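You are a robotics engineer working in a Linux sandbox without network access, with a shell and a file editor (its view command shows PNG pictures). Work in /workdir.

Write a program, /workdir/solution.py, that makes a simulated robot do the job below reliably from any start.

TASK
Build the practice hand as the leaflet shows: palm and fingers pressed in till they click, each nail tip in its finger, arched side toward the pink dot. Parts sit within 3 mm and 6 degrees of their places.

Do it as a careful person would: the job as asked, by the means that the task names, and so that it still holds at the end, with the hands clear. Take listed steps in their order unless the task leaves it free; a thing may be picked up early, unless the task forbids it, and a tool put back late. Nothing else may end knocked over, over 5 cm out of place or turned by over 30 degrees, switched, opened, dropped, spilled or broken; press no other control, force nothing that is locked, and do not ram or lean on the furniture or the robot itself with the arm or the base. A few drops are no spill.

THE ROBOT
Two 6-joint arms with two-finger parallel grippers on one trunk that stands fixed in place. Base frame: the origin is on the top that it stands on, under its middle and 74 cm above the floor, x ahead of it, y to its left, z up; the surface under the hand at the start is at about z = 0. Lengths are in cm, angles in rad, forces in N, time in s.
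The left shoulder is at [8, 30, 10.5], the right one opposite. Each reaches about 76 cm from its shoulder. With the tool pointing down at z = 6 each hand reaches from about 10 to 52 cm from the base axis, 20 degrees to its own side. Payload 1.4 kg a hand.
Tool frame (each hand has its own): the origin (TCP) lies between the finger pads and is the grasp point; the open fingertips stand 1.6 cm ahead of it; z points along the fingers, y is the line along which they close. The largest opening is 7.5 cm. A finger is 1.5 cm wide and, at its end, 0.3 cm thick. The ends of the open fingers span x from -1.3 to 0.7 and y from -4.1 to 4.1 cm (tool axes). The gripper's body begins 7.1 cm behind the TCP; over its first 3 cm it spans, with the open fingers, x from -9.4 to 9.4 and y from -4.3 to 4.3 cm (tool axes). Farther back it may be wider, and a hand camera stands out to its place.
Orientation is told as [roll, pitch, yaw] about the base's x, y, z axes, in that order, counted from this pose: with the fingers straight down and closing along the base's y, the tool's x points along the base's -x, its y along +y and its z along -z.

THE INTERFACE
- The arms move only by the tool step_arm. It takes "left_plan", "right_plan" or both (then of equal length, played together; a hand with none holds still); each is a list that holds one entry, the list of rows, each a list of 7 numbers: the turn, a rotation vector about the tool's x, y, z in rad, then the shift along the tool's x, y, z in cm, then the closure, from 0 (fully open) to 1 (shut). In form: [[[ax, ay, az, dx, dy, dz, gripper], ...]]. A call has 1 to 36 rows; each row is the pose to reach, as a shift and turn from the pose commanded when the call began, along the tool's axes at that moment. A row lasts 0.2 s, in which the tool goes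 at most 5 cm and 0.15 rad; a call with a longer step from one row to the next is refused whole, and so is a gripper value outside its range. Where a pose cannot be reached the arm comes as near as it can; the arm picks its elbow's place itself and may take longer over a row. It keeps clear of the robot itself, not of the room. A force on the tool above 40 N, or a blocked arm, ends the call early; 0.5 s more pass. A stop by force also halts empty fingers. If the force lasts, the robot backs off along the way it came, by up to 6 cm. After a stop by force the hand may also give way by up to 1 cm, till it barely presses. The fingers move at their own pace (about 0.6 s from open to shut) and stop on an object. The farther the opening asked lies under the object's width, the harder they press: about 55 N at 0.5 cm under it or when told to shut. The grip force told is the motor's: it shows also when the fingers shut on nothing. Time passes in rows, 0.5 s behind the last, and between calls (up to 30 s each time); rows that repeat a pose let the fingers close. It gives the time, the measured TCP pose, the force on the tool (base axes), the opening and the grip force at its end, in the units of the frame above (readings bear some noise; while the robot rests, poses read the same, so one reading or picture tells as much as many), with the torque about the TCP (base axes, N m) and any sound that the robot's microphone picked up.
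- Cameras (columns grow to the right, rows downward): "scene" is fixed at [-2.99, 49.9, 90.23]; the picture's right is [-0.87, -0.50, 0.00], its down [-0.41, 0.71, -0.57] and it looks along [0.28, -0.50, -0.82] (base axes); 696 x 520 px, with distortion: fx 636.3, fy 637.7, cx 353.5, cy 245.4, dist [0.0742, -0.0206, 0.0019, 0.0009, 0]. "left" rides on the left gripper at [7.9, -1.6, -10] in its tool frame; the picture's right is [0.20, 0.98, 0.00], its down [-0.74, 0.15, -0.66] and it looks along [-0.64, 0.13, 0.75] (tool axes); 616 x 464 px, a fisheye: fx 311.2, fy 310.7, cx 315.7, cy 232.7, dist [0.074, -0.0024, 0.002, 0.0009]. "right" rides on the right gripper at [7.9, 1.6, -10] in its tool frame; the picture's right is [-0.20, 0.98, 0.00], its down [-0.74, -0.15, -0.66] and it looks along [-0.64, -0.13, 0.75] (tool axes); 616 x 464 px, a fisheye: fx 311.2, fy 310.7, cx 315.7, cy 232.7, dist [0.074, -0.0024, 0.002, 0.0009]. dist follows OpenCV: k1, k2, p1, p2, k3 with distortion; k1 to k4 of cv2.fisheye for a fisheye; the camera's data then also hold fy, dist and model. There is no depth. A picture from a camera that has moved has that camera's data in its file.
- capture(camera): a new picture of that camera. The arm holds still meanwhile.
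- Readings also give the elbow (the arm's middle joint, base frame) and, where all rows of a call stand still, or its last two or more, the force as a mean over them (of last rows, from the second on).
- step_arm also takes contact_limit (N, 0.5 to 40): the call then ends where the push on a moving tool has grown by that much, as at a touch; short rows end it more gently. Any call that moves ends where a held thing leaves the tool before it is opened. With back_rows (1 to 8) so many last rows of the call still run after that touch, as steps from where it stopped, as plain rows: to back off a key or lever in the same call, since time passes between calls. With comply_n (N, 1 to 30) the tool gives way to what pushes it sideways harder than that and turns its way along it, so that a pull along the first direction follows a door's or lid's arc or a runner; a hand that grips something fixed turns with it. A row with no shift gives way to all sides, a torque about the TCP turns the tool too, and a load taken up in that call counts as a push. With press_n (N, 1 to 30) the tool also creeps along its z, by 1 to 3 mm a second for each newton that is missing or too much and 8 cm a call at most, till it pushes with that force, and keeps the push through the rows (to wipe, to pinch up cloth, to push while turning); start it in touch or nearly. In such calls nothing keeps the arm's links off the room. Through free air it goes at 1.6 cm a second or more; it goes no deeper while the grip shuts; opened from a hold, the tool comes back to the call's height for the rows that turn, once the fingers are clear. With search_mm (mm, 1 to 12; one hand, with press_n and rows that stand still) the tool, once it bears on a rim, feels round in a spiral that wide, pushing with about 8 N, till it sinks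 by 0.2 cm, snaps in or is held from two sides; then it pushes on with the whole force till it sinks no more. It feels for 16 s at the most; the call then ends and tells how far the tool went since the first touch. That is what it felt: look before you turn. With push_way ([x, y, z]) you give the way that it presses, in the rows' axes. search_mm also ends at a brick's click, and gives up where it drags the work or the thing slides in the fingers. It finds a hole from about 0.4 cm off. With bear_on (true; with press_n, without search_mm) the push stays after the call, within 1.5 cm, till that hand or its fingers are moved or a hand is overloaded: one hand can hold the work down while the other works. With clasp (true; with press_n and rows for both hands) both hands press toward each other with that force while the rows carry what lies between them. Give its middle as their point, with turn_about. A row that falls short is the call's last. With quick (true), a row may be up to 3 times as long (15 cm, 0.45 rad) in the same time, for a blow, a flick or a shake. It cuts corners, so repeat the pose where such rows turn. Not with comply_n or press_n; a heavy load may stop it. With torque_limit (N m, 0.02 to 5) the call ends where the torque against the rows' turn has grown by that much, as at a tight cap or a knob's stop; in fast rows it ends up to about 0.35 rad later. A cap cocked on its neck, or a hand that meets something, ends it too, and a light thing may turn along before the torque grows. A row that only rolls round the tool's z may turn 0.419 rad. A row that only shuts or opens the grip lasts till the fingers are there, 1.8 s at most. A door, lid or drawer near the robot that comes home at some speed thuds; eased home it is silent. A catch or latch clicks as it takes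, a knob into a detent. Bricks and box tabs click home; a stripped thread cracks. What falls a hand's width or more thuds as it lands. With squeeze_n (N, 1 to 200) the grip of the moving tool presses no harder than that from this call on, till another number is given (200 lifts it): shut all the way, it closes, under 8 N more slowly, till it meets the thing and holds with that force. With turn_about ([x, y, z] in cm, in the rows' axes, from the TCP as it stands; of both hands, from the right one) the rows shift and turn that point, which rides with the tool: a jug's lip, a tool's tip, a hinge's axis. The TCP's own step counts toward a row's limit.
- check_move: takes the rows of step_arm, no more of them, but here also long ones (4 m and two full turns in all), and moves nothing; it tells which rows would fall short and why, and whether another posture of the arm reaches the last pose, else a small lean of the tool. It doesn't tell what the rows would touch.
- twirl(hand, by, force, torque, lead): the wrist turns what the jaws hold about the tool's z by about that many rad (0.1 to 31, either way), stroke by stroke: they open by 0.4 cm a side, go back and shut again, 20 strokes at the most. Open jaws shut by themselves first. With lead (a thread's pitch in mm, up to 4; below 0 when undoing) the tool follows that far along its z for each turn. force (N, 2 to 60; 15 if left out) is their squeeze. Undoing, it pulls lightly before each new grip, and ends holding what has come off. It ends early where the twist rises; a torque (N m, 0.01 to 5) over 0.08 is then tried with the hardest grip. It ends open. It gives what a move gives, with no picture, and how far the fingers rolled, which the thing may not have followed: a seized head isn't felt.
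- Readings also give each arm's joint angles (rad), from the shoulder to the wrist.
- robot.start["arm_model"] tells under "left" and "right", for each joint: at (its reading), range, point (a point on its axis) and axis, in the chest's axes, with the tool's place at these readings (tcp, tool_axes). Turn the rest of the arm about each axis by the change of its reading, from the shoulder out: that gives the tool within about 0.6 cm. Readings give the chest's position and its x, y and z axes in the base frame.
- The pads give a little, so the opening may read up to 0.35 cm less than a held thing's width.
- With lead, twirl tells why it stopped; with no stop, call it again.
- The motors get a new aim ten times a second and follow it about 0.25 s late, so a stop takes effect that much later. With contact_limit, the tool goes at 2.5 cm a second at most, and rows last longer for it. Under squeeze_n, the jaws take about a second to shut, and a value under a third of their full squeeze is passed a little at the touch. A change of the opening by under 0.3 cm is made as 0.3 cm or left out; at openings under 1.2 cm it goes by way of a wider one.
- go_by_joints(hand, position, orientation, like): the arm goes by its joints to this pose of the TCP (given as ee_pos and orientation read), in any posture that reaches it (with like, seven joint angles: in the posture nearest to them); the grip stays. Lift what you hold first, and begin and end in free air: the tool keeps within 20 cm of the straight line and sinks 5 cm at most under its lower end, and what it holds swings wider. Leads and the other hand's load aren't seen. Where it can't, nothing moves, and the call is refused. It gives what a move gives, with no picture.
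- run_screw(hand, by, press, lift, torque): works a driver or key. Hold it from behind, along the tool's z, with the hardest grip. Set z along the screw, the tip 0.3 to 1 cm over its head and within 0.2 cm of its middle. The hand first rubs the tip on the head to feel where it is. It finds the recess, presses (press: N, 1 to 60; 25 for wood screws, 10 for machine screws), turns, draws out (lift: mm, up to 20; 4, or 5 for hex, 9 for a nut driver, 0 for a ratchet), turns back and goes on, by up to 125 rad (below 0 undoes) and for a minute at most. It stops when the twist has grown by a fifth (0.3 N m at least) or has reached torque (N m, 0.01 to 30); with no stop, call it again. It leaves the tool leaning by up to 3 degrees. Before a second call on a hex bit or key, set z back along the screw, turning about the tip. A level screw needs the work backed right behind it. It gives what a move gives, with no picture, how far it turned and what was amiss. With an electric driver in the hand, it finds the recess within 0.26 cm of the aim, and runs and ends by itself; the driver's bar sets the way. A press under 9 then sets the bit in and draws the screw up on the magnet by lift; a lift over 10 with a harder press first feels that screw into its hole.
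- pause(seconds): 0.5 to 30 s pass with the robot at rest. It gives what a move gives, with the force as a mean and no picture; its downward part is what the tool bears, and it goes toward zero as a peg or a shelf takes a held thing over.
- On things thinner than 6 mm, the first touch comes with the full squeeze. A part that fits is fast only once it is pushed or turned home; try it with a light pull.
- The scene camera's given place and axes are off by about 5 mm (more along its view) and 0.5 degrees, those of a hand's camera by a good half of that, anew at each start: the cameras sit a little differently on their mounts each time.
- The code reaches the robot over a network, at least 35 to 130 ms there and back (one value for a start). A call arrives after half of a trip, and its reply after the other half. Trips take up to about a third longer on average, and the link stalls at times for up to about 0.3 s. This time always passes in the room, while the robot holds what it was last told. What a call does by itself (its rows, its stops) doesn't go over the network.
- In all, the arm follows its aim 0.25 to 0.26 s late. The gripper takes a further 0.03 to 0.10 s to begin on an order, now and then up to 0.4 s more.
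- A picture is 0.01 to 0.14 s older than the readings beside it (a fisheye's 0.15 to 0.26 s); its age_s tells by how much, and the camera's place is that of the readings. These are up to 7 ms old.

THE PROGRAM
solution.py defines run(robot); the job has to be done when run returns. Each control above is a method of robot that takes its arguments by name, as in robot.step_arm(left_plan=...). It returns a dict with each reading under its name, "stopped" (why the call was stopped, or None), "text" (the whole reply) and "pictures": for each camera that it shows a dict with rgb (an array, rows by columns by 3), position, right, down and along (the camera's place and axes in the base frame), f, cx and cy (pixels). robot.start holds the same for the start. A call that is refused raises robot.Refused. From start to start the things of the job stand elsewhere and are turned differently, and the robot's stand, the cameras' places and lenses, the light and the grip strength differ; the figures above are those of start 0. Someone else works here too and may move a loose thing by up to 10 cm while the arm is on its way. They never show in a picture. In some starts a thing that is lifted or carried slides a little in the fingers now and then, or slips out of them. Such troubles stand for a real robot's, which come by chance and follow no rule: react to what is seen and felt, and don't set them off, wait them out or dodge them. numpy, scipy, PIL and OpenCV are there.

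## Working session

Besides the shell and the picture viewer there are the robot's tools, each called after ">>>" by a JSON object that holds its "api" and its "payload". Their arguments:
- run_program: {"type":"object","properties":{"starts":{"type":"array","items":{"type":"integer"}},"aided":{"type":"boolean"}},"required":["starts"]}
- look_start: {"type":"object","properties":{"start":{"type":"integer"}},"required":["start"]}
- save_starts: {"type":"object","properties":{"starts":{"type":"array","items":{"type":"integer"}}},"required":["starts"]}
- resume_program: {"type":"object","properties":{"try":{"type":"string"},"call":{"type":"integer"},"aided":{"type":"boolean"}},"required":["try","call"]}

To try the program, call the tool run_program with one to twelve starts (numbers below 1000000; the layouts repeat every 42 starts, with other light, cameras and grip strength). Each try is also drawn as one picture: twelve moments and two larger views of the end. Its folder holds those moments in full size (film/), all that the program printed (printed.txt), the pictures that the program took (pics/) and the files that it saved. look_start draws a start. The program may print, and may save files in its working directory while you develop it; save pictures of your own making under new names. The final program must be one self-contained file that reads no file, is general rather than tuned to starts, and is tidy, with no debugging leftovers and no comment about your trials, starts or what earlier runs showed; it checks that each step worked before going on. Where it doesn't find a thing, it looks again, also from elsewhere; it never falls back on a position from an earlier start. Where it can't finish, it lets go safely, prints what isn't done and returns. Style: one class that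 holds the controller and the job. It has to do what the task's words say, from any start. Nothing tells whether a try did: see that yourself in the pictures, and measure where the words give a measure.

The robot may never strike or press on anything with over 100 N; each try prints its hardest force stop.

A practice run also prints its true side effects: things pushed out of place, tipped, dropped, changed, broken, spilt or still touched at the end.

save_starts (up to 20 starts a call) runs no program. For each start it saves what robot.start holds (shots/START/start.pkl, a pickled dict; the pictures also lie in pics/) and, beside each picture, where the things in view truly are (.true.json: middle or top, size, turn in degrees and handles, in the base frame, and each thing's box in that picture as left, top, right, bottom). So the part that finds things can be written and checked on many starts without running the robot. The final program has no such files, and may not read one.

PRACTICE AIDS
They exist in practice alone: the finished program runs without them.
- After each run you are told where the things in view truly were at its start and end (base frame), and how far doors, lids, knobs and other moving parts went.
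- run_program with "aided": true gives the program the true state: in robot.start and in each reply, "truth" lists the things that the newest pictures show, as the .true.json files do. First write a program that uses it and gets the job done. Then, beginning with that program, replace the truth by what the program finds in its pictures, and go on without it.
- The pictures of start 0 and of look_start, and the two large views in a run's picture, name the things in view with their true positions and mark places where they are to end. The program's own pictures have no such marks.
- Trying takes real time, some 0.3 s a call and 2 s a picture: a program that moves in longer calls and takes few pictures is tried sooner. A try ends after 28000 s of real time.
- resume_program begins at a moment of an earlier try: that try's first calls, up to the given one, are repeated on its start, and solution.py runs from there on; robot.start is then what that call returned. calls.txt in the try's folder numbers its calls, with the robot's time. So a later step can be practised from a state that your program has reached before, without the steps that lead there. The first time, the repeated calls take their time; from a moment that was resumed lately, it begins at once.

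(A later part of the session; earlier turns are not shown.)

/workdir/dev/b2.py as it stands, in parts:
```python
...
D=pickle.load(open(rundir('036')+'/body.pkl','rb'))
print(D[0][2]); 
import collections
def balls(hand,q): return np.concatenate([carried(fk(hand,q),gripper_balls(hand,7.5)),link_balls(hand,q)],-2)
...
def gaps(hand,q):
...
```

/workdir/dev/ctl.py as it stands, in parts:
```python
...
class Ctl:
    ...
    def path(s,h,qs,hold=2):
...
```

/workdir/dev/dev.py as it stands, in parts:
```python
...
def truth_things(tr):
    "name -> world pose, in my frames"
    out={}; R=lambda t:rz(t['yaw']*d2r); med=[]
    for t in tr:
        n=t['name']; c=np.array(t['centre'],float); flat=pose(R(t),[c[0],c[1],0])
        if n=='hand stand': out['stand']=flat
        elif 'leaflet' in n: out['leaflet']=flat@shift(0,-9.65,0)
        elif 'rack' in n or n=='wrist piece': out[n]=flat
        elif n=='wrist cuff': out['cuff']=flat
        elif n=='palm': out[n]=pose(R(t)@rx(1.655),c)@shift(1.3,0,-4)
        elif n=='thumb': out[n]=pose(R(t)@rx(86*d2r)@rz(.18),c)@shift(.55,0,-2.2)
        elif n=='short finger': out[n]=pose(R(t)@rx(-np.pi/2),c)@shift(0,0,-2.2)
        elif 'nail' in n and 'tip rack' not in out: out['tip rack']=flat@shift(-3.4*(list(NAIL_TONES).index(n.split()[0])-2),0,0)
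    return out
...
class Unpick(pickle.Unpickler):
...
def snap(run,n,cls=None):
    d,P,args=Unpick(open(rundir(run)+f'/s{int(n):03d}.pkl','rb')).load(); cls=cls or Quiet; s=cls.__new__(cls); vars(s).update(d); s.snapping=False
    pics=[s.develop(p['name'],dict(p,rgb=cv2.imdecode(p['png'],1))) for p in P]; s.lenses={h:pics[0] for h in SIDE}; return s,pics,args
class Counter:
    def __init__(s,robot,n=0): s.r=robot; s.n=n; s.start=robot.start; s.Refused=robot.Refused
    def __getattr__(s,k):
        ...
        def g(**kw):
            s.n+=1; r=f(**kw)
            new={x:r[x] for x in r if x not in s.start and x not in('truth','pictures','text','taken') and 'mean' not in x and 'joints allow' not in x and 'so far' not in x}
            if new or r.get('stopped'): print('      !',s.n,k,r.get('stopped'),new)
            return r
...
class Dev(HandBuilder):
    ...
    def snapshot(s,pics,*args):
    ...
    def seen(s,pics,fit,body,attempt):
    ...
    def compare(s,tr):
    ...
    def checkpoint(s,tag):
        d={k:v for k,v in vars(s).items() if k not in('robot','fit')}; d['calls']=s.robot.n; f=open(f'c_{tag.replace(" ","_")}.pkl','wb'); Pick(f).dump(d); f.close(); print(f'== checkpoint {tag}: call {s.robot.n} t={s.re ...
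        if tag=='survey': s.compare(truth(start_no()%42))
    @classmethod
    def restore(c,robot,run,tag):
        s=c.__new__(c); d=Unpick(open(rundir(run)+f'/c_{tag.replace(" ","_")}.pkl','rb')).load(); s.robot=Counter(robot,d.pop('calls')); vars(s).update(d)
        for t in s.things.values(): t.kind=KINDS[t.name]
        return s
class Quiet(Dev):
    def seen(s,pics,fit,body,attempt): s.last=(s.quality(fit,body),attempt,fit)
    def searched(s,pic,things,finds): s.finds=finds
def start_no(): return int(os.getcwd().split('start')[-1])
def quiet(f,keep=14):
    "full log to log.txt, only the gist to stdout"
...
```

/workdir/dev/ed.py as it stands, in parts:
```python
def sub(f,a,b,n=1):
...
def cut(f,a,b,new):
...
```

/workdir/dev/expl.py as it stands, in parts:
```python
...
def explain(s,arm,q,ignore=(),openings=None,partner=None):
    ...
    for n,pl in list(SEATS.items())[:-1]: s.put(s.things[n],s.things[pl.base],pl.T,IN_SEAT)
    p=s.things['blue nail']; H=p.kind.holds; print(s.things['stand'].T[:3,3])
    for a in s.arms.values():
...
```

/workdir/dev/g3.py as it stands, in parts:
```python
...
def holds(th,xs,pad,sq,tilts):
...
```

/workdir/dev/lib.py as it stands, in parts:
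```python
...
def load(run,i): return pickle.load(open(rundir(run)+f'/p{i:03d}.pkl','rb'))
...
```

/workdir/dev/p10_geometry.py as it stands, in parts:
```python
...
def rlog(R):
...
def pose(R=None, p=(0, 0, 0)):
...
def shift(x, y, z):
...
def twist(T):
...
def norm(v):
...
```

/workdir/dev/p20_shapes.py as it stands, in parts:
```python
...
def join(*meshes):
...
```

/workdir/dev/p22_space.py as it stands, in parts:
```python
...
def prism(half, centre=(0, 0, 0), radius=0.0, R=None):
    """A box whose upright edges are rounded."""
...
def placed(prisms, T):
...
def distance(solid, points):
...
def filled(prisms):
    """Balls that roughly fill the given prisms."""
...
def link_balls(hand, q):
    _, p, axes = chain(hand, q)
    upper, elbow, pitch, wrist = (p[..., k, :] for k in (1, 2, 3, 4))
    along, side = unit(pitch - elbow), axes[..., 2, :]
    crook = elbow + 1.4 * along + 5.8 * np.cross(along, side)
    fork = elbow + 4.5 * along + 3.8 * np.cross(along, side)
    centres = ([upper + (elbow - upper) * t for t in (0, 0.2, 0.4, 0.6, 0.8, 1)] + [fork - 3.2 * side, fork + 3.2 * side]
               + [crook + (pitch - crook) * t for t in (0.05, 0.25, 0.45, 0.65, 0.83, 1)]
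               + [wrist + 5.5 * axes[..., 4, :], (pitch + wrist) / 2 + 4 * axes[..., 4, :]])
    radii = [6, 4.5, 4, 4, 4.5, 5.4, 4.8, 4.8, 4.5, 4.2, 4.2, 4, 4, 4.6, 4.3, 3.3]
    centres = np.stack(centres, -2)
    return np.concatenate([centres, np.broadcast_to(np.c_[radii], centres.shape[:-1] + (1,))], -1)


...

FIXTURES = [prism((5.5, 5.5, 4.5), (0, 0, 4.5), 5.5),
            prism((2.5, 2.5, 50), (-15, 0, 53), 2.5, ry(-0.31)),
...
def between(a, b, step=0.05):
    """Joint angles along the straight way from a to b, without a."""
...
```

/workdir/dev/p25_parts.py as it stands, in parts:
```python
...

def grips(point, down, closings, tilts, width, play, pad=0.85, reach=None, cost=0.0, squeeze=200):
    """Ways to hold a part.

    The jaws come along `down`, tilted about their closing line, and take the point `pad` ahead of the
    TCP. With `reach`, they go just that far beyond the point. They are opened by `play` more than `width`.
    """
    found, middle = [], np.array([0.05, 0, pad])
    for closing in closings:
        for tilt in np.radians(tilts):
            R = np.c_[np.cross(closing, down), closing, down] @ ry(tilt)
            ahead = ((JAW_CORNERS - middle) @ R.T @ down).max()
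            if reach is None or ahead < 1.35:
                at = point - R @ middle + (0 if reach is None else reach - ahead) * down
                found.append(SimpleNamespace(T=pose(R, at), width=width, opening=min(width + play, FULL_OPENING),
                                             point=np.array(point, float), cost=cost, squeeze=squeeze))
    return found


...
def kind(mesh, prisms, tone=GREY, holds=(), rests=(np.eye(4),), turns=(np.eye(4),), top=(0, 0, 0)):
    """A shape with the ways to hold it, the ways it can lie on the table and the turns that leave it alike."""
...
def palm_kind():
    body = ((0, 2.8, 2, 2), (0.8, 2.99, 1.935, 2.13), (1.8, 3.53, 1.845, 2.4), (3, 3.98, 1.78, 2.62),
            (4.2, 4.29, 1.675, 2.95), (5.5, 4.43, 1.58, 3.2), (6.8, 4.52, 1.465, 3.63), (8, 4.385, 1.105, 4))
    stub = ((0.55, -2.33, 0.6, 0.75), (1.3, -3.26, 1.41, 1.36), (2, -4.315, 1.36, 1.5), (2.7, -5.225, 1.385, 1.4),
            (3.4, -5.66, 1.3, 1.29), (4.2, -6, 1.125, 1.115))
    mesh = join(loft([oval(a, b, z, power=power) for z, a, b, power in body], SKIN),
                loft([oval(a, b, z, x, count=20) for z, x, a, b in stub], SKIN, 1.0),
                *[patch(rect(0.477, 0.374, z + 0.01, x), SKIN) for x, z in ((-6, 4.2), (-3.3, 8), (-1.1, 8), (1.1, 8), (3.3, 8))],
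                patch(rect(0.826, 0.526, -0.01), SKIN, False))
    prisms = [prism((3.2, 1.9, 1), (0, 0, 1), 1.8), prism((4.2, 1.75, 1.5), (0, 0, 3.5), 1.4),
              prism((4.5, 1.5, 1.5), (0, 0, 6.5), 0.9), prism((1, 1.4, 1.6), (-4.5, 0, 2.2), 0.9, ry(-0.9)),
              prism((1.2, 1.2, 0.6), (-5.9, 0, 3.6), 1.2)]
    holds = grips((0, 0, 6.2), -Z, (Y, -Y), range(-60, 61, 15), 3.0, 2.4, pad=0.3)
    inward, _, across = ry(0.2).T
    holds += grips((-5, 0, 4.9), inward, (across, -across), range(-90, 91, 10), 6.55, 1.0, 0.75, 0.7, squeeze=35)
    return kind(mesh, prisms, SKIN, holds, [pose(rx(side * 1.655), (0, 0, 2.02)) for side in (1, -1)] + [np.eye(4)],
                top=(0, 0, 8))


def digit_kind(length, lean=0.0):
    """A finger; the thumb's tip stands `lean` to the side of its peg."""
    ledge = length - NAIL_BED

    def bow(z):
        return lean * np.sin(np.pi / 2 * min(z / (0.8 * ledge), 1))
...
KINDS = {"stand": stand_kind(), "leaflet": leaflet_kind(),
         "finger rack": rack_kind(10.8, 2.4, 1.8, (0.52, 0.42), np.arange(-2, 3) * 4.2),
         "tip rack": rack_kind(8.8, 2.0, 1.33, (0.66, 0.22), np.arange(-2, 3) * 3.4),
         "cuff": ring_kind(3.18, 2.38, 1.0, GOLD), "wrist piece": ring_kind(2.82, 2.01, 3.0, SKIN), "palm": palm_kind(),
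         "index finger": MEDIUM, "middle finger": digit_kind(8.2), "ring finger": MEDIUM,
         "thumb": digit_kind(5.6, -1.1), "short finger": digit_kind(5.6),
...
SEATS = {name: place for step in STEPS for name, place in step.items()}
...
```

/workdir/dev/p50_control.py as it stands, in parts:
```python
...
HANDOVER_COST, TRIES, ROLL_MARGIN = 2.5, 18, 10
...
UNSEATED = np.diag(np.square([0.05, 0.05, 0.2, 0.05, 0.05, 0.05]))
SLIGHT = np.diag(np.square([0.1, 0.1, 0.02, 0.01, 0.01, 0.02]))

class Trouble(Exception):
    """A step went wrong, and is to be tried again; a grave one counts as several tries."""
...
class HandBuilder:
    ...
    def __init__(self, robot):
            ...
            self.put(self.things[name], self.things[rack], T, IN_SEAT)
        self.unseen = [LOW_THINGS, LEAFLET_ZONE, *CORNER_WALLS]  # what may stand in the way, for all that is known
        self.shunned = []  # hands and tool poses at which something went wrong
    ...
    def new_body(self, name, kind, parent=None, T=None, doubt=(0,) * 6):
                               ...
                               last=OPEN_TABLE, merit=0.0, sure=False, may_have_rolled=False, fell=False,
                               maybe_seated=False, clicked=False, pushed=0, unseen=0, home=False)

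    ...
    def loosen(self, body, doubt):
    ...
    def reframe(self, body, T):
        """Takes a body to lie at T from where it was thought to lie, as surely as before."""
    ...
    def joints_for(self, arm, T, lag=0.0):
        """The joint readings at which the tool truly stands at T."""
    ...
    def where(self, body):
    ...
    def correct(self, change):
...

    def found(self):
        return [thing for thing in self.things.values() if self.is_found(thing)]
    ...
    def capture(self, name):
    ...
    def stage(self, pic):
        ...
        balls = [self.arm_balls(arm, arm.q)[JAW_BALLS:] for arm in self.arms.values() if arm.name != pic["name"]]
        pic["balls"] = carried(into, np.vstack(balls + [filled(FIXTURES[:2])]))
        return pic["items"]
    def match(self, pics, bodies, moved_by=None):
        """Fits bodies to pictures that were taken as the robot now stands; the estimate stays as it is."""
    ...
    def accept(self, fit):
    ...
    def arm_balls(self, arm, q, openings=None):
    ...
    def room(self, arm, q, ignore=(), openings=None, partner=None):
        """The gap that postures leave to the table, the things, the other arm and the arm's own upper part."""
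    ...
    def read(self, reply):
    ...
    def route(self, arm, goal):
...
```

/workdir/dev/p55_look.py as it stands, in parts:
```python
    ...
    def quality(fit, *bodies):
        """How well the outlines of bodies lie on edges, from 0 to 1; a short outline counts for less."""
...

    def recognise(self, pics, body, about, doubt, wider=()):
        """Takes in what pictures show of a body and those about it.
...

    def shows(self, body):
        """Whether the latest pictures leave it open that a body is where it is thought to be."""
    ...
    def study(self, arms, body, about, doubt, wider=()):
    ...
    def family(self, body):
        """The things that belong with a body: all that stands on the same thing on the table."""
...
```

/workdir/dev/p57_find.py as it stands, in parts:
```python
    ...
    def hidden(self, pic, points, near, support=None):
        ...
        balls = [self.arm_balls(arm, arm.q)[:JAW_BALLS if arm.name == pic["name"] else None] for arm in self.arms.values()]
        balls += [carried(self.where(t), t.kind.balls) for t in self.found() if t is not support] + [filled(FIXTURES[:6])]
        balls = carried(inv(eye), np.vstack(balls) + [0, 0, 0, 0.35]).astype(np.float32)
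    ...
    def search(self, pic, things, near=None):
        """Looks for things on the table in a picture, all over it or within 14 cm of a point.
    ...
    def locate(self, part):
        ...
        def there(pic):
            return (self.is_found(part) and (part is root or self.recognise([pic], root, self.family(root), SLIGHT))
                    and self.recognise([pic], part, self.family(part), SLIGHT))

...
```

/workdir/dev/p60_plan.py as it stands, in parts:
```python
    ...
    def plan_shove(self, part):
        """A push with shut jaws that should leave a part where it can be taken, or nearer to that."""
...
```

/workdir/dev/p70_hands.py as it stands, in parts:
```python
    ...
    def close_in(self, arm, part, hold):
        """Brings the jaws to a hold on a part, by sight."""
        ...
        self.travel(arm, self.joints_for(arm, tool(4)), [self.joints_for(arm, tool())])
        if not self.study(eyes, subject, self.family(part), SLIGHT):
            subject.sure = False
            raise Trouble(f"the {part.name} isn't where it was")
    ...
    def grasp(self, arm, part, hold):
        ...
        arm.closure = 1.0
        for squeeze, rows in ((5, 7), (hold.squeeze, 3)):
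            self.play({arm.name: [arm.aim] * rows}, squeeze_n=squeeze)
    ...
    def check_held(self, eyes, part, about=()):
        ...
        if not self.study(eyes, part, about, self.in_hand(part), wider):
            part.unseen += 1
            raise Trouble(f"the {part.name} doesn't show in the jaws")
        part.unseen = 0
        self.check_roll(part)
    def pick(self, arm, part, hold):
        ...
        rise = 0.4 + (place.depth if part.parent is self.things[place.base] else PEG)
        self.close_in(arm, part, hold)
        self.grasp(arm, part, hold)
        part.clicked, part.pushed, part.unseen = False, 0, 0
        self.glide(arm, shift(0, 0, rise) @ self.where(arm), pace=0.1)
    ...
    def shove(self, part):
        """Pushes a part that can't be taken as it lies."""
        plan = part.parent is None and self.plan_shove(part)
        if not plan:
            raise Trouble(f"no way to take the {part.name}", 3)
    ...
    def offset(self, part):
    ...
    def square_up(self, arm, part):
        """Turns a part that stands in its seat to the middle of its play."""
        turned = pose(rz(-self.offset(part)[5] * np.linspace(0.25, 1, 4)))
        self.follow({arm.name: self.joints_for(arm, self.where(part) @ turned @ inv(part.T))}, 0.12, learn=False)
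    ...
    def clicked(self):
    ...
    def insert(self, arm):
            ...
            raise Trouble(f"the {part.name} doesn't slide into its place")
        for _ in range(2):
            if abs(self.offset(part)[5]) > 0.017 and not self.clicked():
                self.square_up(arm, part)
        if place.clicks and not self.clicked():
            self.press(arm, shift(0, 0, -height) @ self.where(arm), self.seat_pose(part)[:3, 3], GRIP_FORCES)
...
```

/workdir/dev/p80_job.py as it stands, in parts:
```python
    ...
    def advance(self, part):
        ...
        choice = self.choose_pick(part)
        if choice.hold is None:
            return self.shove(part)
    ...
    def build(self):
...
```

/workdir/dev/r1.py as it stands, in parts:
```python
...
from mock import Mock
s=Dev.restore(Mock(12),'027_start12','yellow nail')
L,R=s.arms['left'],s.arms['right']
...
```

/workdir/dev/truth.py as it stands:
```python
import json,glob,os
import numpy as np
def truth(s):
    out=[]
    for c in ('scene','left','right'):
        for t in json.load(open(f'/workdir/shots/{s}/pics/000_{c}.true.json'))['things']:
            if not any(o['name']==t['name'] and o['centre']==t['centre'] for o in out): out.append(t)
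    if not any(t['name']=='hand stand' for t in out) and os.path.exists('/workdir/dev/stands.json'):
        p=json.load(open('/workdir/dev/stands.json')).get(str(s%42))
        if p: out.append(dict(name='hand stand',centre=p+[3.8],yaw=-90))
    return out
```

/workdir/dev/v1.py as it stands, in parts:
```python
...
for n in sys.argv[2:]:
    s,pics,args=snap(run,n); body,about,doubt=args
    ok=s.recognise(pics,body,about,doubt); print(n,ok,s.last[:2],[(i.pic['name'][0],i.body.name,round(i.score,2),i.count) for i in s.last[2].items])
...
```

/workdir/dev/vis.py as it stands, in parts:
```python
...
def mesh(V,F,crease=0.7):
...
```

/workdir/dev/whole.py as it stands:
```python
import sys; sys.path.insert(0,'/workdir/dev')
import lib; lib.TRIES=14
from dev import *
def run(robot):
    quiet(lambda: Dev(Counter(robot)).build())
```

```bash
cd /workdir/dev; cat >> b2.py <<'E'
print()
for hand,qs,text,_ in D:
    m=re.search(r'\(row (\d+): ([^;]*)',text)
    if m and 'body' in m.group(2) and int(m.group(1))>6:
        first=int(m.group(1))-1; g=gaps(hand,qs[first]); k=sorted(g,key=g.get)[:3]
        if g[k[0]]>0.45: T=fk(hand,qs[first]); print(hand,first,T[:3,3].round(1),'z',T[:3,2].round(1),'x',T[:3,0].round(1),'q',qs[first].round(1),[(a,b,round(float(g[a,b]),1)) for a,b in k],text.split('short by')[1][:7])
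s=None
E
python b2.py | sed -n '/^$/,$p' | cut -c1-250; cat > q1.py <<'E'
from dev import *
exec(open('b2.py').read().split('hit=')[0].split('print(D')[0]+open('b2.py').read().split('import collections')[1].split('hit=')[0])
s,pics,args=snap('034_start86',43); arm=s.arms['left']
for back in (0,2,2.2,4):
    q=s.joints_for(arm,s.where(arm)@shift(0,0,back)); g=gaps('left',q); print(back,q.round(2),[(a,b,round(float(g[a,b]),1)) for a,b in sorted(g,key=g.get)[:3]],s.room(arm,q,[s.things['palm']]))
print(arm.error.round(3))
E
python q1.py
```

```text
left 15 [ 13.3 -23.    6.8] z [-0.3 -0.9 -0.4] x [ 0.9  0.  -0.5] q [-1.4  0.4  2.  -0.4 -0.4  1.2] [('jaw', 'plateR', 1.8), ('jaw', 'baseR', 4.3), ('body', 'plateR', 7.2)]  0.4 cm
left 25 [ 4.6 13.2  4.4] z [-0.5 -0.4 -0.8] x [-0.8  0.5  0.3] q [-0.9 -0.2  2.6  0.9 -0.7 -0.4] [('jaw', 'plateL', 2.1), ('cam2', 'up0', 2.6), ('cam1', 'up0', 2.9)]  0.8 cm
right 18 [ 8.6 -0.2 13.8] z [ 0.1  0.4 -0.9] x [ 0.9 -0.5 -0.1] q [ 1.7 -0.2  2.   0.9 -0.1 -1. ] [('jaw', 'mast', 0.6), ('body', 'mast', 0.8), ('jaw', 'trunk', 2.4)]  0.6 cm
right 23 [ 11.9 -17.3   6.1] z [-0.1  0.1 -1. ] x [ 0.5 -0.9 -0.2] q [ 1.2 -0.5  2.4  1.1  0.1 -0.8] [('jaw', 'up0', 1.1), ('cam2', 'up0', 1.9), ('body', 'up0', 2.5)]  0.7 cm
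left 17 [12.  19.3  5.9] z [-0.2  0.2 -0.9] x [0.1 1.  0.2] q [-1.1 -0.1  2.3  1.3 -0.1  0.6] [('cam2', 'up1', 2.1), ('jaw', 'up0', 2.6), ('cam2', 'up2', 3.0)]  0.7 cm
right 25 [  8.2 -11.9   3.5] z [-0.1  0.4 -0.9] x [-1.   0.   0.1] q [ 1.  -0.6  2.7  0.7  0.3  1. ] [('body', 'up0', 2.2), ('jaw', 'plateR', 2.6), ('jaw', 'up0', 2.6)]  0.6 cm
right 19 [10.3 19.3  5.6] z [-0.2  0.4 -0.9] x [ 0.4 -0.8 -0.4] q [ 1.4  0.7  1.1  0.9  0.3 -0.5] [('jaw', 'plateL', 3.1), ('jaw', 'baseL', 5.1), ('body', 'baseL', 7.2)]  0.6 cm
left 22 [ 6.9 14.3  4.9] z [-0.5 -0.1 -0.9] x [-0.9  0.   0.5] q [-0.8 -0.1  2.4  1.1 -0.4 -0.8] [('jaw', 'up0', 1.5), ('jaw', 'plateL', 1.8), ('body', 'up0', 3.1)]  0.7 cm
left 24 [  9.8 -15.1   3.9] z [ 0.2 -0.2 -0.9] x [0.9 0.3 0.1] q [-1.7  0.6  1.4  0.9  0.3  1.2] [('jaw', 'plateR', 1.9), ('jaw', 'trunk', 3.9), ('fo3', 'mast', 4.1)]  0.6 cm
right 24 [14.1 -7.3  3.2] z [ 0.2  0.6 -0.8] x [-0.1 -0.8 -0.6] q [ 1.2 -0.5  2.7  0.3  0.1 -0.2] [('cam2', 'up0', 1.7), ('cam2', 'plateR', 2.7), ('cam1', 'up0', 3.1)]  0.7 cm
left 15 [ 19.5 -21.2   9.8] z [ 0.5 -0.8 -0.3] x [0.8 0.5 0.2] q [-1.6  0.5  2.  -0.6  0.5  1.6] [('jaw', 'plateR', 2.7), ('fo5', 'mast', 3.2), ('fo5', 'trunk', 3.7)]  0.5 cm
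left 15 [  9.4 -17.4   4.5] z [-0.3 -0.2 -0.9] x [ 0.8  0.5 -0.3] q [-1.5  0.7  1.2  1.  -0.3  1.1] [('jaw', 'plateR', 1.8), ('jaw', 'baseR', 3.1), ('body', 'baseR', 6.0)]  0.6 cm
right 21 [ 6.7 -2.7 11.6] z [-0.   0.3 -1. ] x [ 0.9 -0.5 -0.2] q [ 1.7 -0.2  2.   1.  -0.  -0.9] [('body', 'mast', 0.7), ('jaw', 'trunk', 1.2), ('jaw', 'mast', 1.7)]  0.6 cm
right 22 [ 7.9 16.1  5.6] z [-0.3  0.3 -0.9] x [-0.9 -0.3  0.2] q [1.3 0.6 1.5 0.8 0.4 1.1] [('jaw', 'plateL', 3.9), ('jaw', 'baseL', 5.2), ('jaw', 'trunk', 7.8)]  0.5 cm
right 12 [10.5  5.9  9.7] z [-0.2  0.8 -0.6] x [ 0.9 -0.2 -0.5] q [ 1.4 -0.3  2.5  0.   0.3 -1.2] [('jaw', 'trunk', 0.5), ('jaw', 'mast', 1.0), ('body', 'mast', 2.5)]  0.5 cm
0 [-2.15 -0.11  2.29  1.28  0.28  0.9 ] [('jaw', 'trunk', 2.4), ('jaw', 'up0', 2.4), ('wr0', 'mast', 2.5)] 1.7362923534945995
2 [-2.12 -0.1   2.36  1.19  0.28  0.92] [('jaw', 'up0', 1.7), ('jaw', 'trunk', 2.3), ('jaw', 'plateL', 2.3)] 1.8499206856261399
2.2 [-2.12 -0.1   2.37  1.19  0.28  0.92] [('jaw', 'up0', 1.6), ('jaw', 'plateL', 2.1), ('jaw', 'trunk', 2.3)] 1.850263089877779
4 [-2.1  -0.09  2.44  1.11  0.29  0.95] [('jaw', 'plateL', 0.5), ('jaw', 'up0', 1.2), ('jaw', 'trunk', 2.6)] 0.2693887774436934
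[[ 0.005 -0.002 -0.023  0.021 -0.048 -0.008]
 [ 0.001  0.001  0.     0.004  0.005  0.001]
 [-0.003  0.     0.    -0.     0.    -0.001]
 [ 0.     0.     0.    -0.    -0.    -0.   ]
 [-0.057  0.264 -0.294  0.008 -0.001  0.003]]
```

```bash
cd /workdir/dev; cat > b3.py <<'E'
exec(open('b2.py').read().split('hit=')[0].replace('print(D[0][2]); ',''))
from scipy.optimize import minimize
H=[];F=[]
for hand,qs,text,_ in D:
    m=re.search(r'\(row (\d+): ([^;]*)',text); first=int(m.group(1))-1 if m else len(qs)
    if first<=5: continue
    if m and 'body' in m.group(2): H.append(balls(hand,qs[first]))
    F.append(balls(hand,qs[first-1]))
H=np.array(H);F=np.array(F)
def gap(B,p):
    a,b,h,x,tr,th,mr,u0,u1=p
    fx=[prism((tr,tr,th/2),(0,0,th/2),tr),prism((mr,mr,50),(-15,0,53),mr,ry(-0.31)),*[prism((a,b,h/2),(x,y,h/2)) for y in(-30,30)]]
    M=np.delete(B,[-16,-15,-14],1); g=np.stack([(distance(f,M[...,:3])-M[...,3]).min(1) for f in fx],1)
    up=B[:,-16:-10].copy(); up[:,0,3]=u0; up[:,1:,3]+=u1; hand=B[:,:-16,None]
    own=(norm(hand[...,:3]-up[:,None,:,:3])-hand[...,3]-up[:,None,:,3]).min(1)
    return np.c_[g[:,:2],g[:,2:].min(1),own[:,0],own[:,1:].min(1)]
def loss(p): return 4*(np.maximum(gap(H,p).min(1),0)**2).sum()+(np.minimum(gap(F,p).min(1),0)**2).sum()
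r=minimize(loss,[4.2,10.5,6,6,5.5,9,2.5,6,0],method='Powell'); p=r.x; print(p,r.fun)
for p in (p,[4.2,10.5,7.5,6,5.5,9,2.9,5.5,0]):
    g=gap(H,p); f=gap(F,p)
    for k,n in enumerate(['trunk','mast','base','up0','up']): print(n,'hit',np.sort(g[g.argmin(1)==k,k])[::-1][:7].round(1),(g.argmin(1)==k).sum(),'free',np.sort(f[f.argmin(1)==k,k])[:7].round(1))
E
python b3.py
```

```text
[ 3.708 10.748  5.79   6.036  4.241  8.703  2.522  4.741 -0.27 ] 48.2176636092028
trunk hit [0.8 0.8 0.6 0.5 0.2 0.1 0.1] 42 free [-1.1 -0.9 -0.8 -0.6 -0.5 -0.5 -0.5]
mast hit [0.9 0.8 0.7 0.6 0.6 0.6 0.4] 51 free [-1.4 -1.4 -1.3 -1.2 -1.1 -1.  -1. ]
base hit [0.3 0.2 0.1 0.1 0.1 0.  0. ] 24 free [-0.7 -0.7 -0.4 -0.3 -0.3 -0.3 -0.2]
up0 hit [ 0.2  0.1  0.1  0.  -0.  -0.1 -0.1] 40 free [-0.4 -0.2 -0.2 -0.2 -0.2 -0.1 -0.1]
up hit [ 0.2  0.1 -0.1 -0.1 -0.1 -0.1 -0.2] 11 free [-0.3 -0.3 -0.2 -0.2 -0.2  0.2  0.4]
trunk hit [ 0.5  0.3  0.2 -0.2 -0.3 -0.3 -0.4] 52 free [-2.3 -2.  -1.7 -1.6 -1.6 -1.6 -1.6]
mast hit [ 0.3  0.2 -0.1 -0.2 -0.3 -0.3 -0.4] 41 free [-1.8 -1.8 -1.6 -1.6 -1.5 -1.4 -1.4]
base hit [ 0.4  0.3 -0.4 -0.4 -0.4 -0.6 -0.6] 25 free [-1.8 -1.7 -1.5 -1.4 -1.3 -1.3 -1. ]
up0 hit [-0.5 -0.6 -0.6 -0.7 -0.8 -0.8 -0.8] 40 free [-1.2 -0.9 -0.9 -0.9 -0.9 -0.9 -0.8]
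up hit [-0.1 -0.2 -0.3 -0.4 -0.4 -0.4 -0.5] 10 free [-0.6 -0.6 -0.5 -0.4 -0.1  0.1  0.1]
```

```bash
cd /workdir/dev; cat > q1.py <<'E'
from dev import *
names=['jaw']*JAW_BALLS+['body']*9+['mot0','mot1','cam0','cam1','cam2']+['up%d'%i for i in range(6)]+['fork']*2+['fo%d'%i for i in range(6)]+['wr0','wr1']
def least(s,arm,way,tag):
    Q=np.vstack([between(a,b,0.01) for a,b in zip([arm.q]+way,way)]); B=s.arm_balls(arm,Q); t=s.things['blue nail']
    g=distance(placed(t.kind.prisms,s.where(t))[0],B[...,:3])-B[...,3]; i,j=np.unravel_index(g.argmin(),g.shape); print(tag,len(way),'corners; least gap %.2f'%g.min(),names[j],'at %d of %d'%(i,len(Q)))
s1,_,_=snap('034_start87',131); s2,_,_=snap('034_start87',132); s6,_,_=snap('034_start87',136); s7,_,_=snap('034_start87',137)
a=s1.arms['right']; T=shift(0,0,3.6)@s1.where(a)@shift(0,0,4); a.q=a.aim=s1.joints_for(a,T); a.opening=0.2; y=s1.things['yellow nail']; s1.put(y,a,s2.things['yellow nail'].T,IN_SEAT); a.held=y
least(s1,a,s1.route(a,s2.arms['right'].q),'to seat')
l=s1.arms['left']; a.q=a.aim=s2.arms['right'].q; least(s1,l,s1.route(l,s2.arms['left'].q),'watch')
a=s6.arms['right']; least(s6,a,s6.route(a,s7.arms['right'].q),'to teal')
for s in (s1,s7): print(s.where(s.things['tip rack'])[:3,3], np.degrees(rlog(s.where(s.things['tip rack'])[:3,:3])))
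E
python q1.py; grep -n -A3 "pick yellow" ../runs/034_start87/log.txt | cut -c1-200; grep -c heard ../runs/034_start87/log.txt
```

```text
to seat 2 corners; least gap 6.23 cam2 at 0 of 156
watch 3 corners; least gap 35.46 jaw at 88 of 89
to teal 1 corners; least gap 4.19 jaw at 123 of 124
[ 26.949 -22.177   0.004] [  -0.013    0.271 -112.662]
[ 26.987 -22.274   0.005] [  -0.758    1.07  -113.291]
301:pick yellow nail right 1.2 tool z [-0.643  0.    -0.766] y [ 0. -1.  0.]
302-      look 131 tip ra q0.83 try1 strain 41 r:tip 86/223 r:yell52/68 r:teal46/66 r:blue76/31
303-   close_in miss 2.2 [-0.513 -1.007 -1.338]
304-   close_in miss 0 [-0.023 -0.148  0.242]
8
```

```bash
cd /workdir/dev; cat > mv.py <<'E'
from dev import *
# things whose estimate on the table jumped between snapshots; parts that slid in the jaws
for d in sorted(glob.glob(f'/workdir/runs/{sys.argv[1]}*')):
    last={}; held={}; out=[]
    if not os.path.exists(d+'/c_survey.pkl'): continue
    t0=os.path.getmtime(d+'/c_survey.pkl')
    for f in sorted(glob.glob(d+'/s[0-9]*.pkl')):
        if os.path.getmtime(f)<t0: continue
        try: D,P,args=Unpick(open(f,'rb')).load()
        except Exception: continue
        for n,t in D['things'].items():
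            if t.T is None: continue
            if t.parent is None:
                c=app(t.T,t.kind.mesh.corners.mean(0))
                if n in last and norm(c-last[n])>1.2: out.append(f'{f[-7:-4]} {n[:6]} moved {norm(c-last[n]):.1f}')
                last[n]=c; held.pop(n,None)
            elif hasattr(t.parent,'aim'):
                last.pop(n,None)
                if n in held and held[n][0]==t.parent.name:
                    x=min((twist(inv(held[n][1])@t.T@M) for M in t.kind.turns),key=lambda x:norm(x[3:]))
                    if norm(x[:3])>0.35 or norm(x[3:5])>0.12: out.append(f'{f[-7:-4]} {n[:6]} slid {norm(x[:3]):.1f}/{norm(x[3:])/d2r:.0f}')
                held[n]=(t.parent.name,t.T)
            else: held.pop(n,None)
    print(d.split('/')[-1],'; '.join(out[:9]))
E
python mv.py 033; python mv.py 034
```

```text
033_start11 037 palm slid 1.2/12; 038 palm slid 2.9/34; 060 middle slid 0.4/1; 156 blue n slid 0.9/9; 158 blue n slid 0.1/9; 161 blue n slid 0.4/4
033_start14 075 thumb slid 0.5/6; 110 purple slid 0.8/10; 118 purple slid 0.5/8; 131 yellow slid 0.6/9; 135 yellow slid 0.6/7
033_start36 076 thumb moved 6.6; 138 blue n slid 0.8/7
033_start43 
033_start46 011 cuff moved 2.7; 057 wrist  moved 1.4; 079 palm moved 1.4; 082 palm slid 0.6/7; 085 palm slid 0.4/2; 086 palm slid 0.5/2; 095 index  slid 0.4/3; 115 thumb moved 2.8; 168 short  slid 0.6/5
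033_start47 045 palm moved 8.1; 106 short  moved 8.8; 108 short  moved 6.2; 117 short  moved 4.9; 118 short  moved 4.6; 158 teal n slid 0.3/12
033_start49 105 purple slid 0.5/7; 111 purple slid 0.4/5; 118 yellow slid 0.4/7
033_start55 073 thumb slid 0.4/5
034_start100 026 cuff moved 1.2; 048 palm slid 1.9/22; 049 palm slid 2.5/27
034_start101 034 wrist  moved 8.7
034_start102 
034_start104 132 purple slid 0.4/5; 151 blue n slid 0.6/16
034_start86 024 cuff moved 7.6
034_start87 089 thumb slid 0.4/5; 095 thumb slid 0.4/5
034_start90 043 palm moved 6.7; 044 palm moved 1.6; 084 thumb moved 5.1; 086 thumb moved 3.5; 089 thumb moved 3.5; 093 thumb slid 0.4/5; 099 thumb slid 0.4/6; 105 thumb slid 0.4/6; 119 short  moved 2.2
034_start92 053 palm slid 1.7/20; 054 palm slid 3.5/41
034_start93 116 red na moved 7.8
034_start94 
034_start96 082 thumb slid 0.5/6
034_start99 061 index  slid 0.4/1
```

```bash
cd /workdir/dev; mkdir -p old034; cp p[0-9][0-9]_*.py old034/; cat > e.py <<'E'
from ed import *
# body model
cut('p22_space.py','FIXTURES = [','LOW_THINGS,','''ROBOT_BODY = [prism((5.3, 5.3, 4.5), (0, 0, 4.5), 5.3), prism((2.8, 2.8, 50), (-15, 0, 53), 2.8, ry(-0.31)),
              *[prism((4.2, 10.5, 0.9), (6, y, 0.9)) for y in (-30, 30)],
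              *[prism((4.5, 4.5, 4), (6, y, 4), 4) for y in (-30, 30)]]
FIXTURES = [*ROBOT_BODY[:2], *[prism((4.2, 11.2, 3.15), (6, y, 3.15)) for y in (-30, 30)],  # the robot keeps out of these
            prism((100, 10, 100), (40, -63, 50)), prism((10, 100, 100), (88, 0, 50))]
''')
sub('p22_space.py','radii = [6, 4.5,','radii = [5.3, 4.5,')
sub('p50_control.py','filled(FIXTURES[:2])','filled(ROBOT_BODY[:2])')
sub('p57_find.py','filled(FIXTURES[:6])','filled(ROBOT_BODY)')
# palm
cut('p25_parts.py','    holds = grips((0, 0, 6.2), -Z','def digit_kind','''    holds = grips((0, 0, 6.2), -Z, (Y, -Y), range(-60, 61, 15), 3.0, 2.4, pad=0.3)
    holds += grips((0, 0, 1.0), Z, (Y, -Y), range(-45, 46, 15), 3.9, 2.4, pad=0.3, cost=0.5)
    inward, _, across = ry(0.25).T  # lying flat, it is taken between its top and the underside of the thumb's stub
    for tilt in range(-90, 91, 10):
        holds += grips((-4.364, 0, 4.79), inward, (across, -across), [tilt], 6.85, 1.0, 0.4, 0.7, 1.2 * np.cos(np.radians(tilt)))
    rests = [pose(rx(side * 1.655), (0, 0, 2.02)) for side in (1, -1)] + [np.eye(4), pose(rx(np.pi), (0, 0, 8))]
    return kind(mesh, prisms, SKIN, holds, rests, top=(0, 0, 8))


''')
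sub('p25_parts.py',', cost=0.0, squeeze=200):',', cost=0.0):')
sub('p25_parts.py',', cost=cost, squeeze=squeeze))',', cost=cost))')
sub('p70_hands.py','(hold.squeeze, 3)','(200, 3)')
# recognise
sub('p50_control.py','''    def found(self):''','''    def memory(self):
        return (self.spread.copy(), [(arm, arm.error) for arm in self.arms.values()],
                [(body, body.T) for body in [*self.cameras.values(), *self.things.values()]])

    def recall(self, memory):
        self.spread = memory[0].copy()
        for arm, error in memory[1]:
            arm.error = error
        for body, T in memory[2]:
            body.T = T

    def found(self):''')
cut('p55_look.py','    def recognise(','    def shows(','''    def explain(self, pics, body, about, story, start):
        """Fits pictures under one story of what has moved, beginning from a change of the estimate."""
        self.loosen(body, story.doubt)
        for thing in about:
            if thing.parent is None and thing is not body:
                self.loosen(thing, story.nudged * np.array([1, 1, 0, 0, 0, 0.2]))
        for pic in pics:
            offsets = self.arms[pic["name"]].slot.start + np.arange(6)
            self.spread[offsets, offsets] += story.astray ** 2
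        self.correct(start)
        fit = self.match(pics, [body, *about], start)
        flaws = sum(max(0.7 - item.score, 0) * min(item.count / 150, 1) for item in fit.items)
        merit = self.quality(fit, body) - 0.5 * flaws - story.price - 0.0015 * fit.strain
        return SimpleNamespace(merit=merit, fit=fit, story=story, change=start + fit.change, memory=self.memory())

    def recognise(self, pics, body, about, doubt, wider=()):
        """Takes in what pictures show of a body and those about it.

        It may have moved as far as `doubt` says. While that fits badly, less likely stories are tried: the
        things about it were nudged, the arms are astray, or one of the `wider` doubts holds.
        """
        def story(doubt, price, nudged=0.0, astray=0.0, scatter=0.0):
            return SimpleNamespace(doubt=doubt, price=price, nudged=nudged, astray=astray, scatter=scatter)

        self.snapshot(pics, body, about, doubt, wider)  # DEV
        stories = [story(0.03 * doubt, 0), story(doubt, 0.015), story(doubt, 0.03, 0.25), None, story(doubt, 0.03, astray=0.008),
                   story(doubt, 0.05, 1.0), story(doubt, 0.05, astray=0.025), story(doubt, 0.015, scatter=1), None]
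        for k, wide in enumerate(wider):
            stories += [story(wide, 0.04, scatter=1)] + [None] * (k % 2)
        memory, best = self.memory(), None
        for attempt, told in enumerate(stories):
            start = np.zeros(len(self.spread)) if told else best.change.copy()
            start[body.slot] += self.rng.multivariate_normal(np.zeros(6), (told or best.story).doubt) * (told.scatter if told else 0.2)
            trial = self.explain(pics, body, about, told or best.story, start)
            self.recall(memory)
            best = trial if best is None or trial.merit > best.merit else best
            if best.merit > (0.62 if attempt < 8 else 0.5) and best.fit.strain < (30 if attempt < 8 else 60):
                break
        self.recall(best.memory)
        self.seen(pics, best.fit, body, f"{attempt}{'n' * (best.story.nudged > 0)}{'a' * (best.story.astray > 0)}")  # DEV
        if self.quality(best.fit, body) < 0.44:
            self.recall(memory)
            return False
        self.accept(best.fit)
        self.fit = best.fit
        return True

    def check_roll(self, part):
        """Tries a finger that has lain loose at several rolls in the latest pictures; the ledge at its tip tells."""
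        if not part.may_have_rolled:
            return
        memory, tried = self.memory(), []
        for roll in np.arange(0, 6, np.pi / (4 if part.parent is None else 2)):
            self.reframe(part, pose(rz(roll)))
            self.loosen(part, [0.01, 0.01, 0.02, 0.005, 0.005, 0.25])
            fit = self.match(self.fit.pics, [part])
            merit = sum(item.count * (item.score - 0.35) for item in fit.items) - ROLL_MARGIN * (roll > 0)
            tried.append(SimpleNamespace(roll=roll, merit=merit, fit=fit, memory=self.memory()))
            self.recall(memory)
        best = max(tried, key=lambda trial: trial.merit)
        print('   roll', [round(t.merit + ROLL_MARGIN - tried[0].merit) for t in tried[1:]])  # DEV
        if best is not tried[0]:
            self.recall(best.memory)
            self.accept(best.fit)
            raise Trouble(f"the {part.name} is turned another way")
        rival = max(trial.merit for trial in tried if np.cos(trial.roll) < 0.1)
        part.may_have_rolled = part.parent is None or best.merit - rival < 3 * ROLL_MARGIN

''')
sub('p50_control.py','SLIGHT = ','JARRED = np.diag(np.square([0.1, 0.1, 0.35, 0.22, 0.15, 0.1]))\nSLIGHT = ')
sub('p57_find.py','''and self.recognise([pic], part, self.family(part), SLIGHT))''','''and self.recognise([pic], part, self.family(part), SLIGHT, [JARRED] * 12 * (part is not root)))''')
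sub('p70_hands.py','''        if not self.study(eyes, subject, self.family(part), SLIGHT):
''','''        if not (self.study(eyes, subject, self.family(part), SLIGHT)
                and (self.shows(part) or self.recognise(self.fit.pics, part, self.family(part), UNSEATED, [JARRED] * 12))):
''')
sub('p70_hands.py','''            part.unseen += 1
''','''            part.unseen += 1
            self.things["stand"].sure &= not about
''')
cut('p70_hands.py','        for _ in range(2):\n            if abs(self.offset(part)[5])','        if place.clicks and not','''        if abs(self.offset(part)[5]) > 0.017 and not self.clicked():
            self.square_up(arm, part)
''')
sub('p70_hands.py','pose(rz(-self.offset(part)[5] * np.linspace(0.25, 1, 4)))','pose(rz(-np.clip(self.offset(part)[5], -0.05, 0.05) * np.linspace(0.25, 1, 4)))')
sub('p70_hands.py','''        self.close_in(arm, part, hold)
        self.grasp(arm, part, hold)
        part.clicked, part.pushed, part.unseen = False, 0, 0''','''        part.missed += 1
        self.close_in(arm, part, hold)
        self.grasp(arm, part, hold)
        part.clicked, part.pushed, part.unseen, part.missed = False, 0, 0, 0''')
sub('p70_hands.py','''        plan = part.parent is None and self.plan_shove(part)
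''','''        plan, part.missed = part.parent is None and self.plan_shove(part), 0
''')
sub('p50_control.py','pushed=0, unseen=0,','pushed=0, unseen=0, missed=0,')
sub('p80_job.py','if choice.hold is None:','if choice.hold is None or (part.missed >= 3 and part.parent is None):')
# dev: truth log
sub('dev.py',"            new={x:r[x]","            for n in {t['name'] for t in r.get('truth') or ()}: s.true[n]=[t for t in r['truth'] if t['name']==n]\n            new={x:r[x]")
sub('dev.py',"s.Refused=robot.Refused","s.Refused=robot.Refused; s.true={}")
sub('dev.py',"        if tag=='survey': s.compare(truth(start_no()%42))","""        if tag=='survey': s.compare(truth(start_no()%42))
        elif tag in SEATS and s.robot.true: print('   TRUE',tag,s.true_offset(tag),'stand',s.robot.true['hand stand'][0]['centre'][:2],s.robot.true['hand stand'][0]['yaw'])
    def true_offset(s,n):
        T=truth_things(s.robot.true['hand stand'])['stand']; name={'cuff':'wrist cuff','index finger':'medium finger','ring finger':'medium finger','middle finger':'long finger'}.get(n,n+' tip'*('nail' in n))
        seat=lambda n: np.eye(4) if n=='stand' else seat(SEATS[n].base)@SEATS[n].T
        c=KINDS[n].mesh.corners; c=app(seat(n),(c.max(0)+c.min(0))/2)
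        if name not in s.robot.true: return '?'
        t=min(s.robot.true[name],key=lambda t:norm(app(inv(T),t['centre'])-c)); yaw=t['yaw']-s.robot.true['hand stand'][0]['yaw']
        return '%.0f,%.0f,%.0f/%.0f'%(*(10*(app(inv(T),t['centre'])-c)),(yaw+90)%180-90 if n in('cuff','wrist piece') else (yaw+180)%360-180)
    def verdict(s):
        s.robot.capture(camera='scene'); print('END',' '.join(n[:3]+':'+s.true_offset(n) for n in SEATS))""")
sub('dev.py',"s.snapping=False\n    pics=","s.snapping=False\n    for t in s.things.values(): vars(t).setdefault('missed',0)\n    pics=")
sub('v1.py',"body,about,doubt=args","body,about,doubt=args[:3]")
open('whole.py','w').write('''import sys; sys.path.insert(0,'/workdir/dev')
from dev import *
def job(robot):
    s=Dev(Counter(robot)); s.build(); s.verdict()
def run(robot):
    quiet(lambda: job(robot),8)
''')
E
python e.py; python -c "
from lib import *
h=KINDS['palm'].holds; print(len(h))
zs=np.interp(-4.55,[-5.675,-4.67,-2.93],[2,1.3,.55]); xt=-4.55+(8-zs)*np.tan(.25); print(np.array([(-4.55+xt)/2,0,(zs+8)/2])-0.7*ry(.25)[:,0])"; python v1.py 034_start93 96 | cut -c1-90; cat blind.py | head -40
```

```text
62
[-4.366  0.     4.797]
96 True (np.float64(0.6989396051246661), '2n') [('r', 'stand', np.float64(0.85), 59), ('r'
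from dev import *
from mock import Mock
import io,contextlib
class Blind(Dev):
    "perfect arms and eyes: tests planning only"
    def setup(s,n):
        s.from_truth(truth(n)); s.t=0; s.width=0; s.notes=[]; s.unseen=placed([BACK_WALL],s.things['stand'].T)
        for a in s.arms.values(): a.q=a.aim=s.rest_postures(a)[0]; a.synced=True; a.friction*=1e-6; a.error*=0
        for t in s.things.values(): t.sure=True
    def play(s,aims,**o):
        for h,rows in aims.items():
            a=s.arms[h]; rows=s.short_rows(a,rows); a.q=a.aim=rows[-1]; s.t+=0.2*len(rows)+.5
            if margin(rows).min()<-0.01 and 'squeeze_n' not in o: s.notes.append('LIMIT%.2f'%margin(rows).min())
            a.opening=FULL_OPENING*(1-a.closure) if a.closure<1 else s.width
        return True
    def follow(s,ways,pace=1.0,hold=2,learn=True): return super().follow(ways,pace,hold,False)
    def grasp(s,arm,part,hold): s.width=hold.width if arm.held is None else arm.opening; return super().grasp(arm,part,hold)
    def settle(s): s.t+=.6
    def capture(s,n): s.t+=2; return None
    def recognise(s,*a,**k): return True
    def shows(s,*a): return True
    def locate(s,p): p.sure=True
    def match(s,*a): return NS(items=[])
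    def press(s,*a): s.sounds=['snap']
    def watch(s,arm,*a,**k):
        r=super().watch(arm,*a,**k)
        if not r: s.notes.append('noeye')
        return r
    def hand_over(s,*a): s.notes.append('H'); return super().hand_over(*a)
    def push_home(s,*a): s.width=0; return super().push_home(*a)
    def shove(s,*a): s.width=0; s.notes.append('S'); return super().shove(*a)
    def lay_down(s,*a): s.notes.append('L'); return super().lay_down(*a)
    def insert(s,arm):
        s.notes.append('%s%.1f'%(arm.name[0]+'E'*(arm.hold.cost==3),s.place_costs(arm,arm.held,[s.present_hold(arm)]).min())); return super().insert(arm)
    def advance(s,p):
        try: super().advance(p)
        except Trouble as e:
            s.notes.append('<'+str(e)[:22]+'>')
            if sum(n[0]=='<' for n in s.notes)>2: raise RuntimeError('x')
            raise
```

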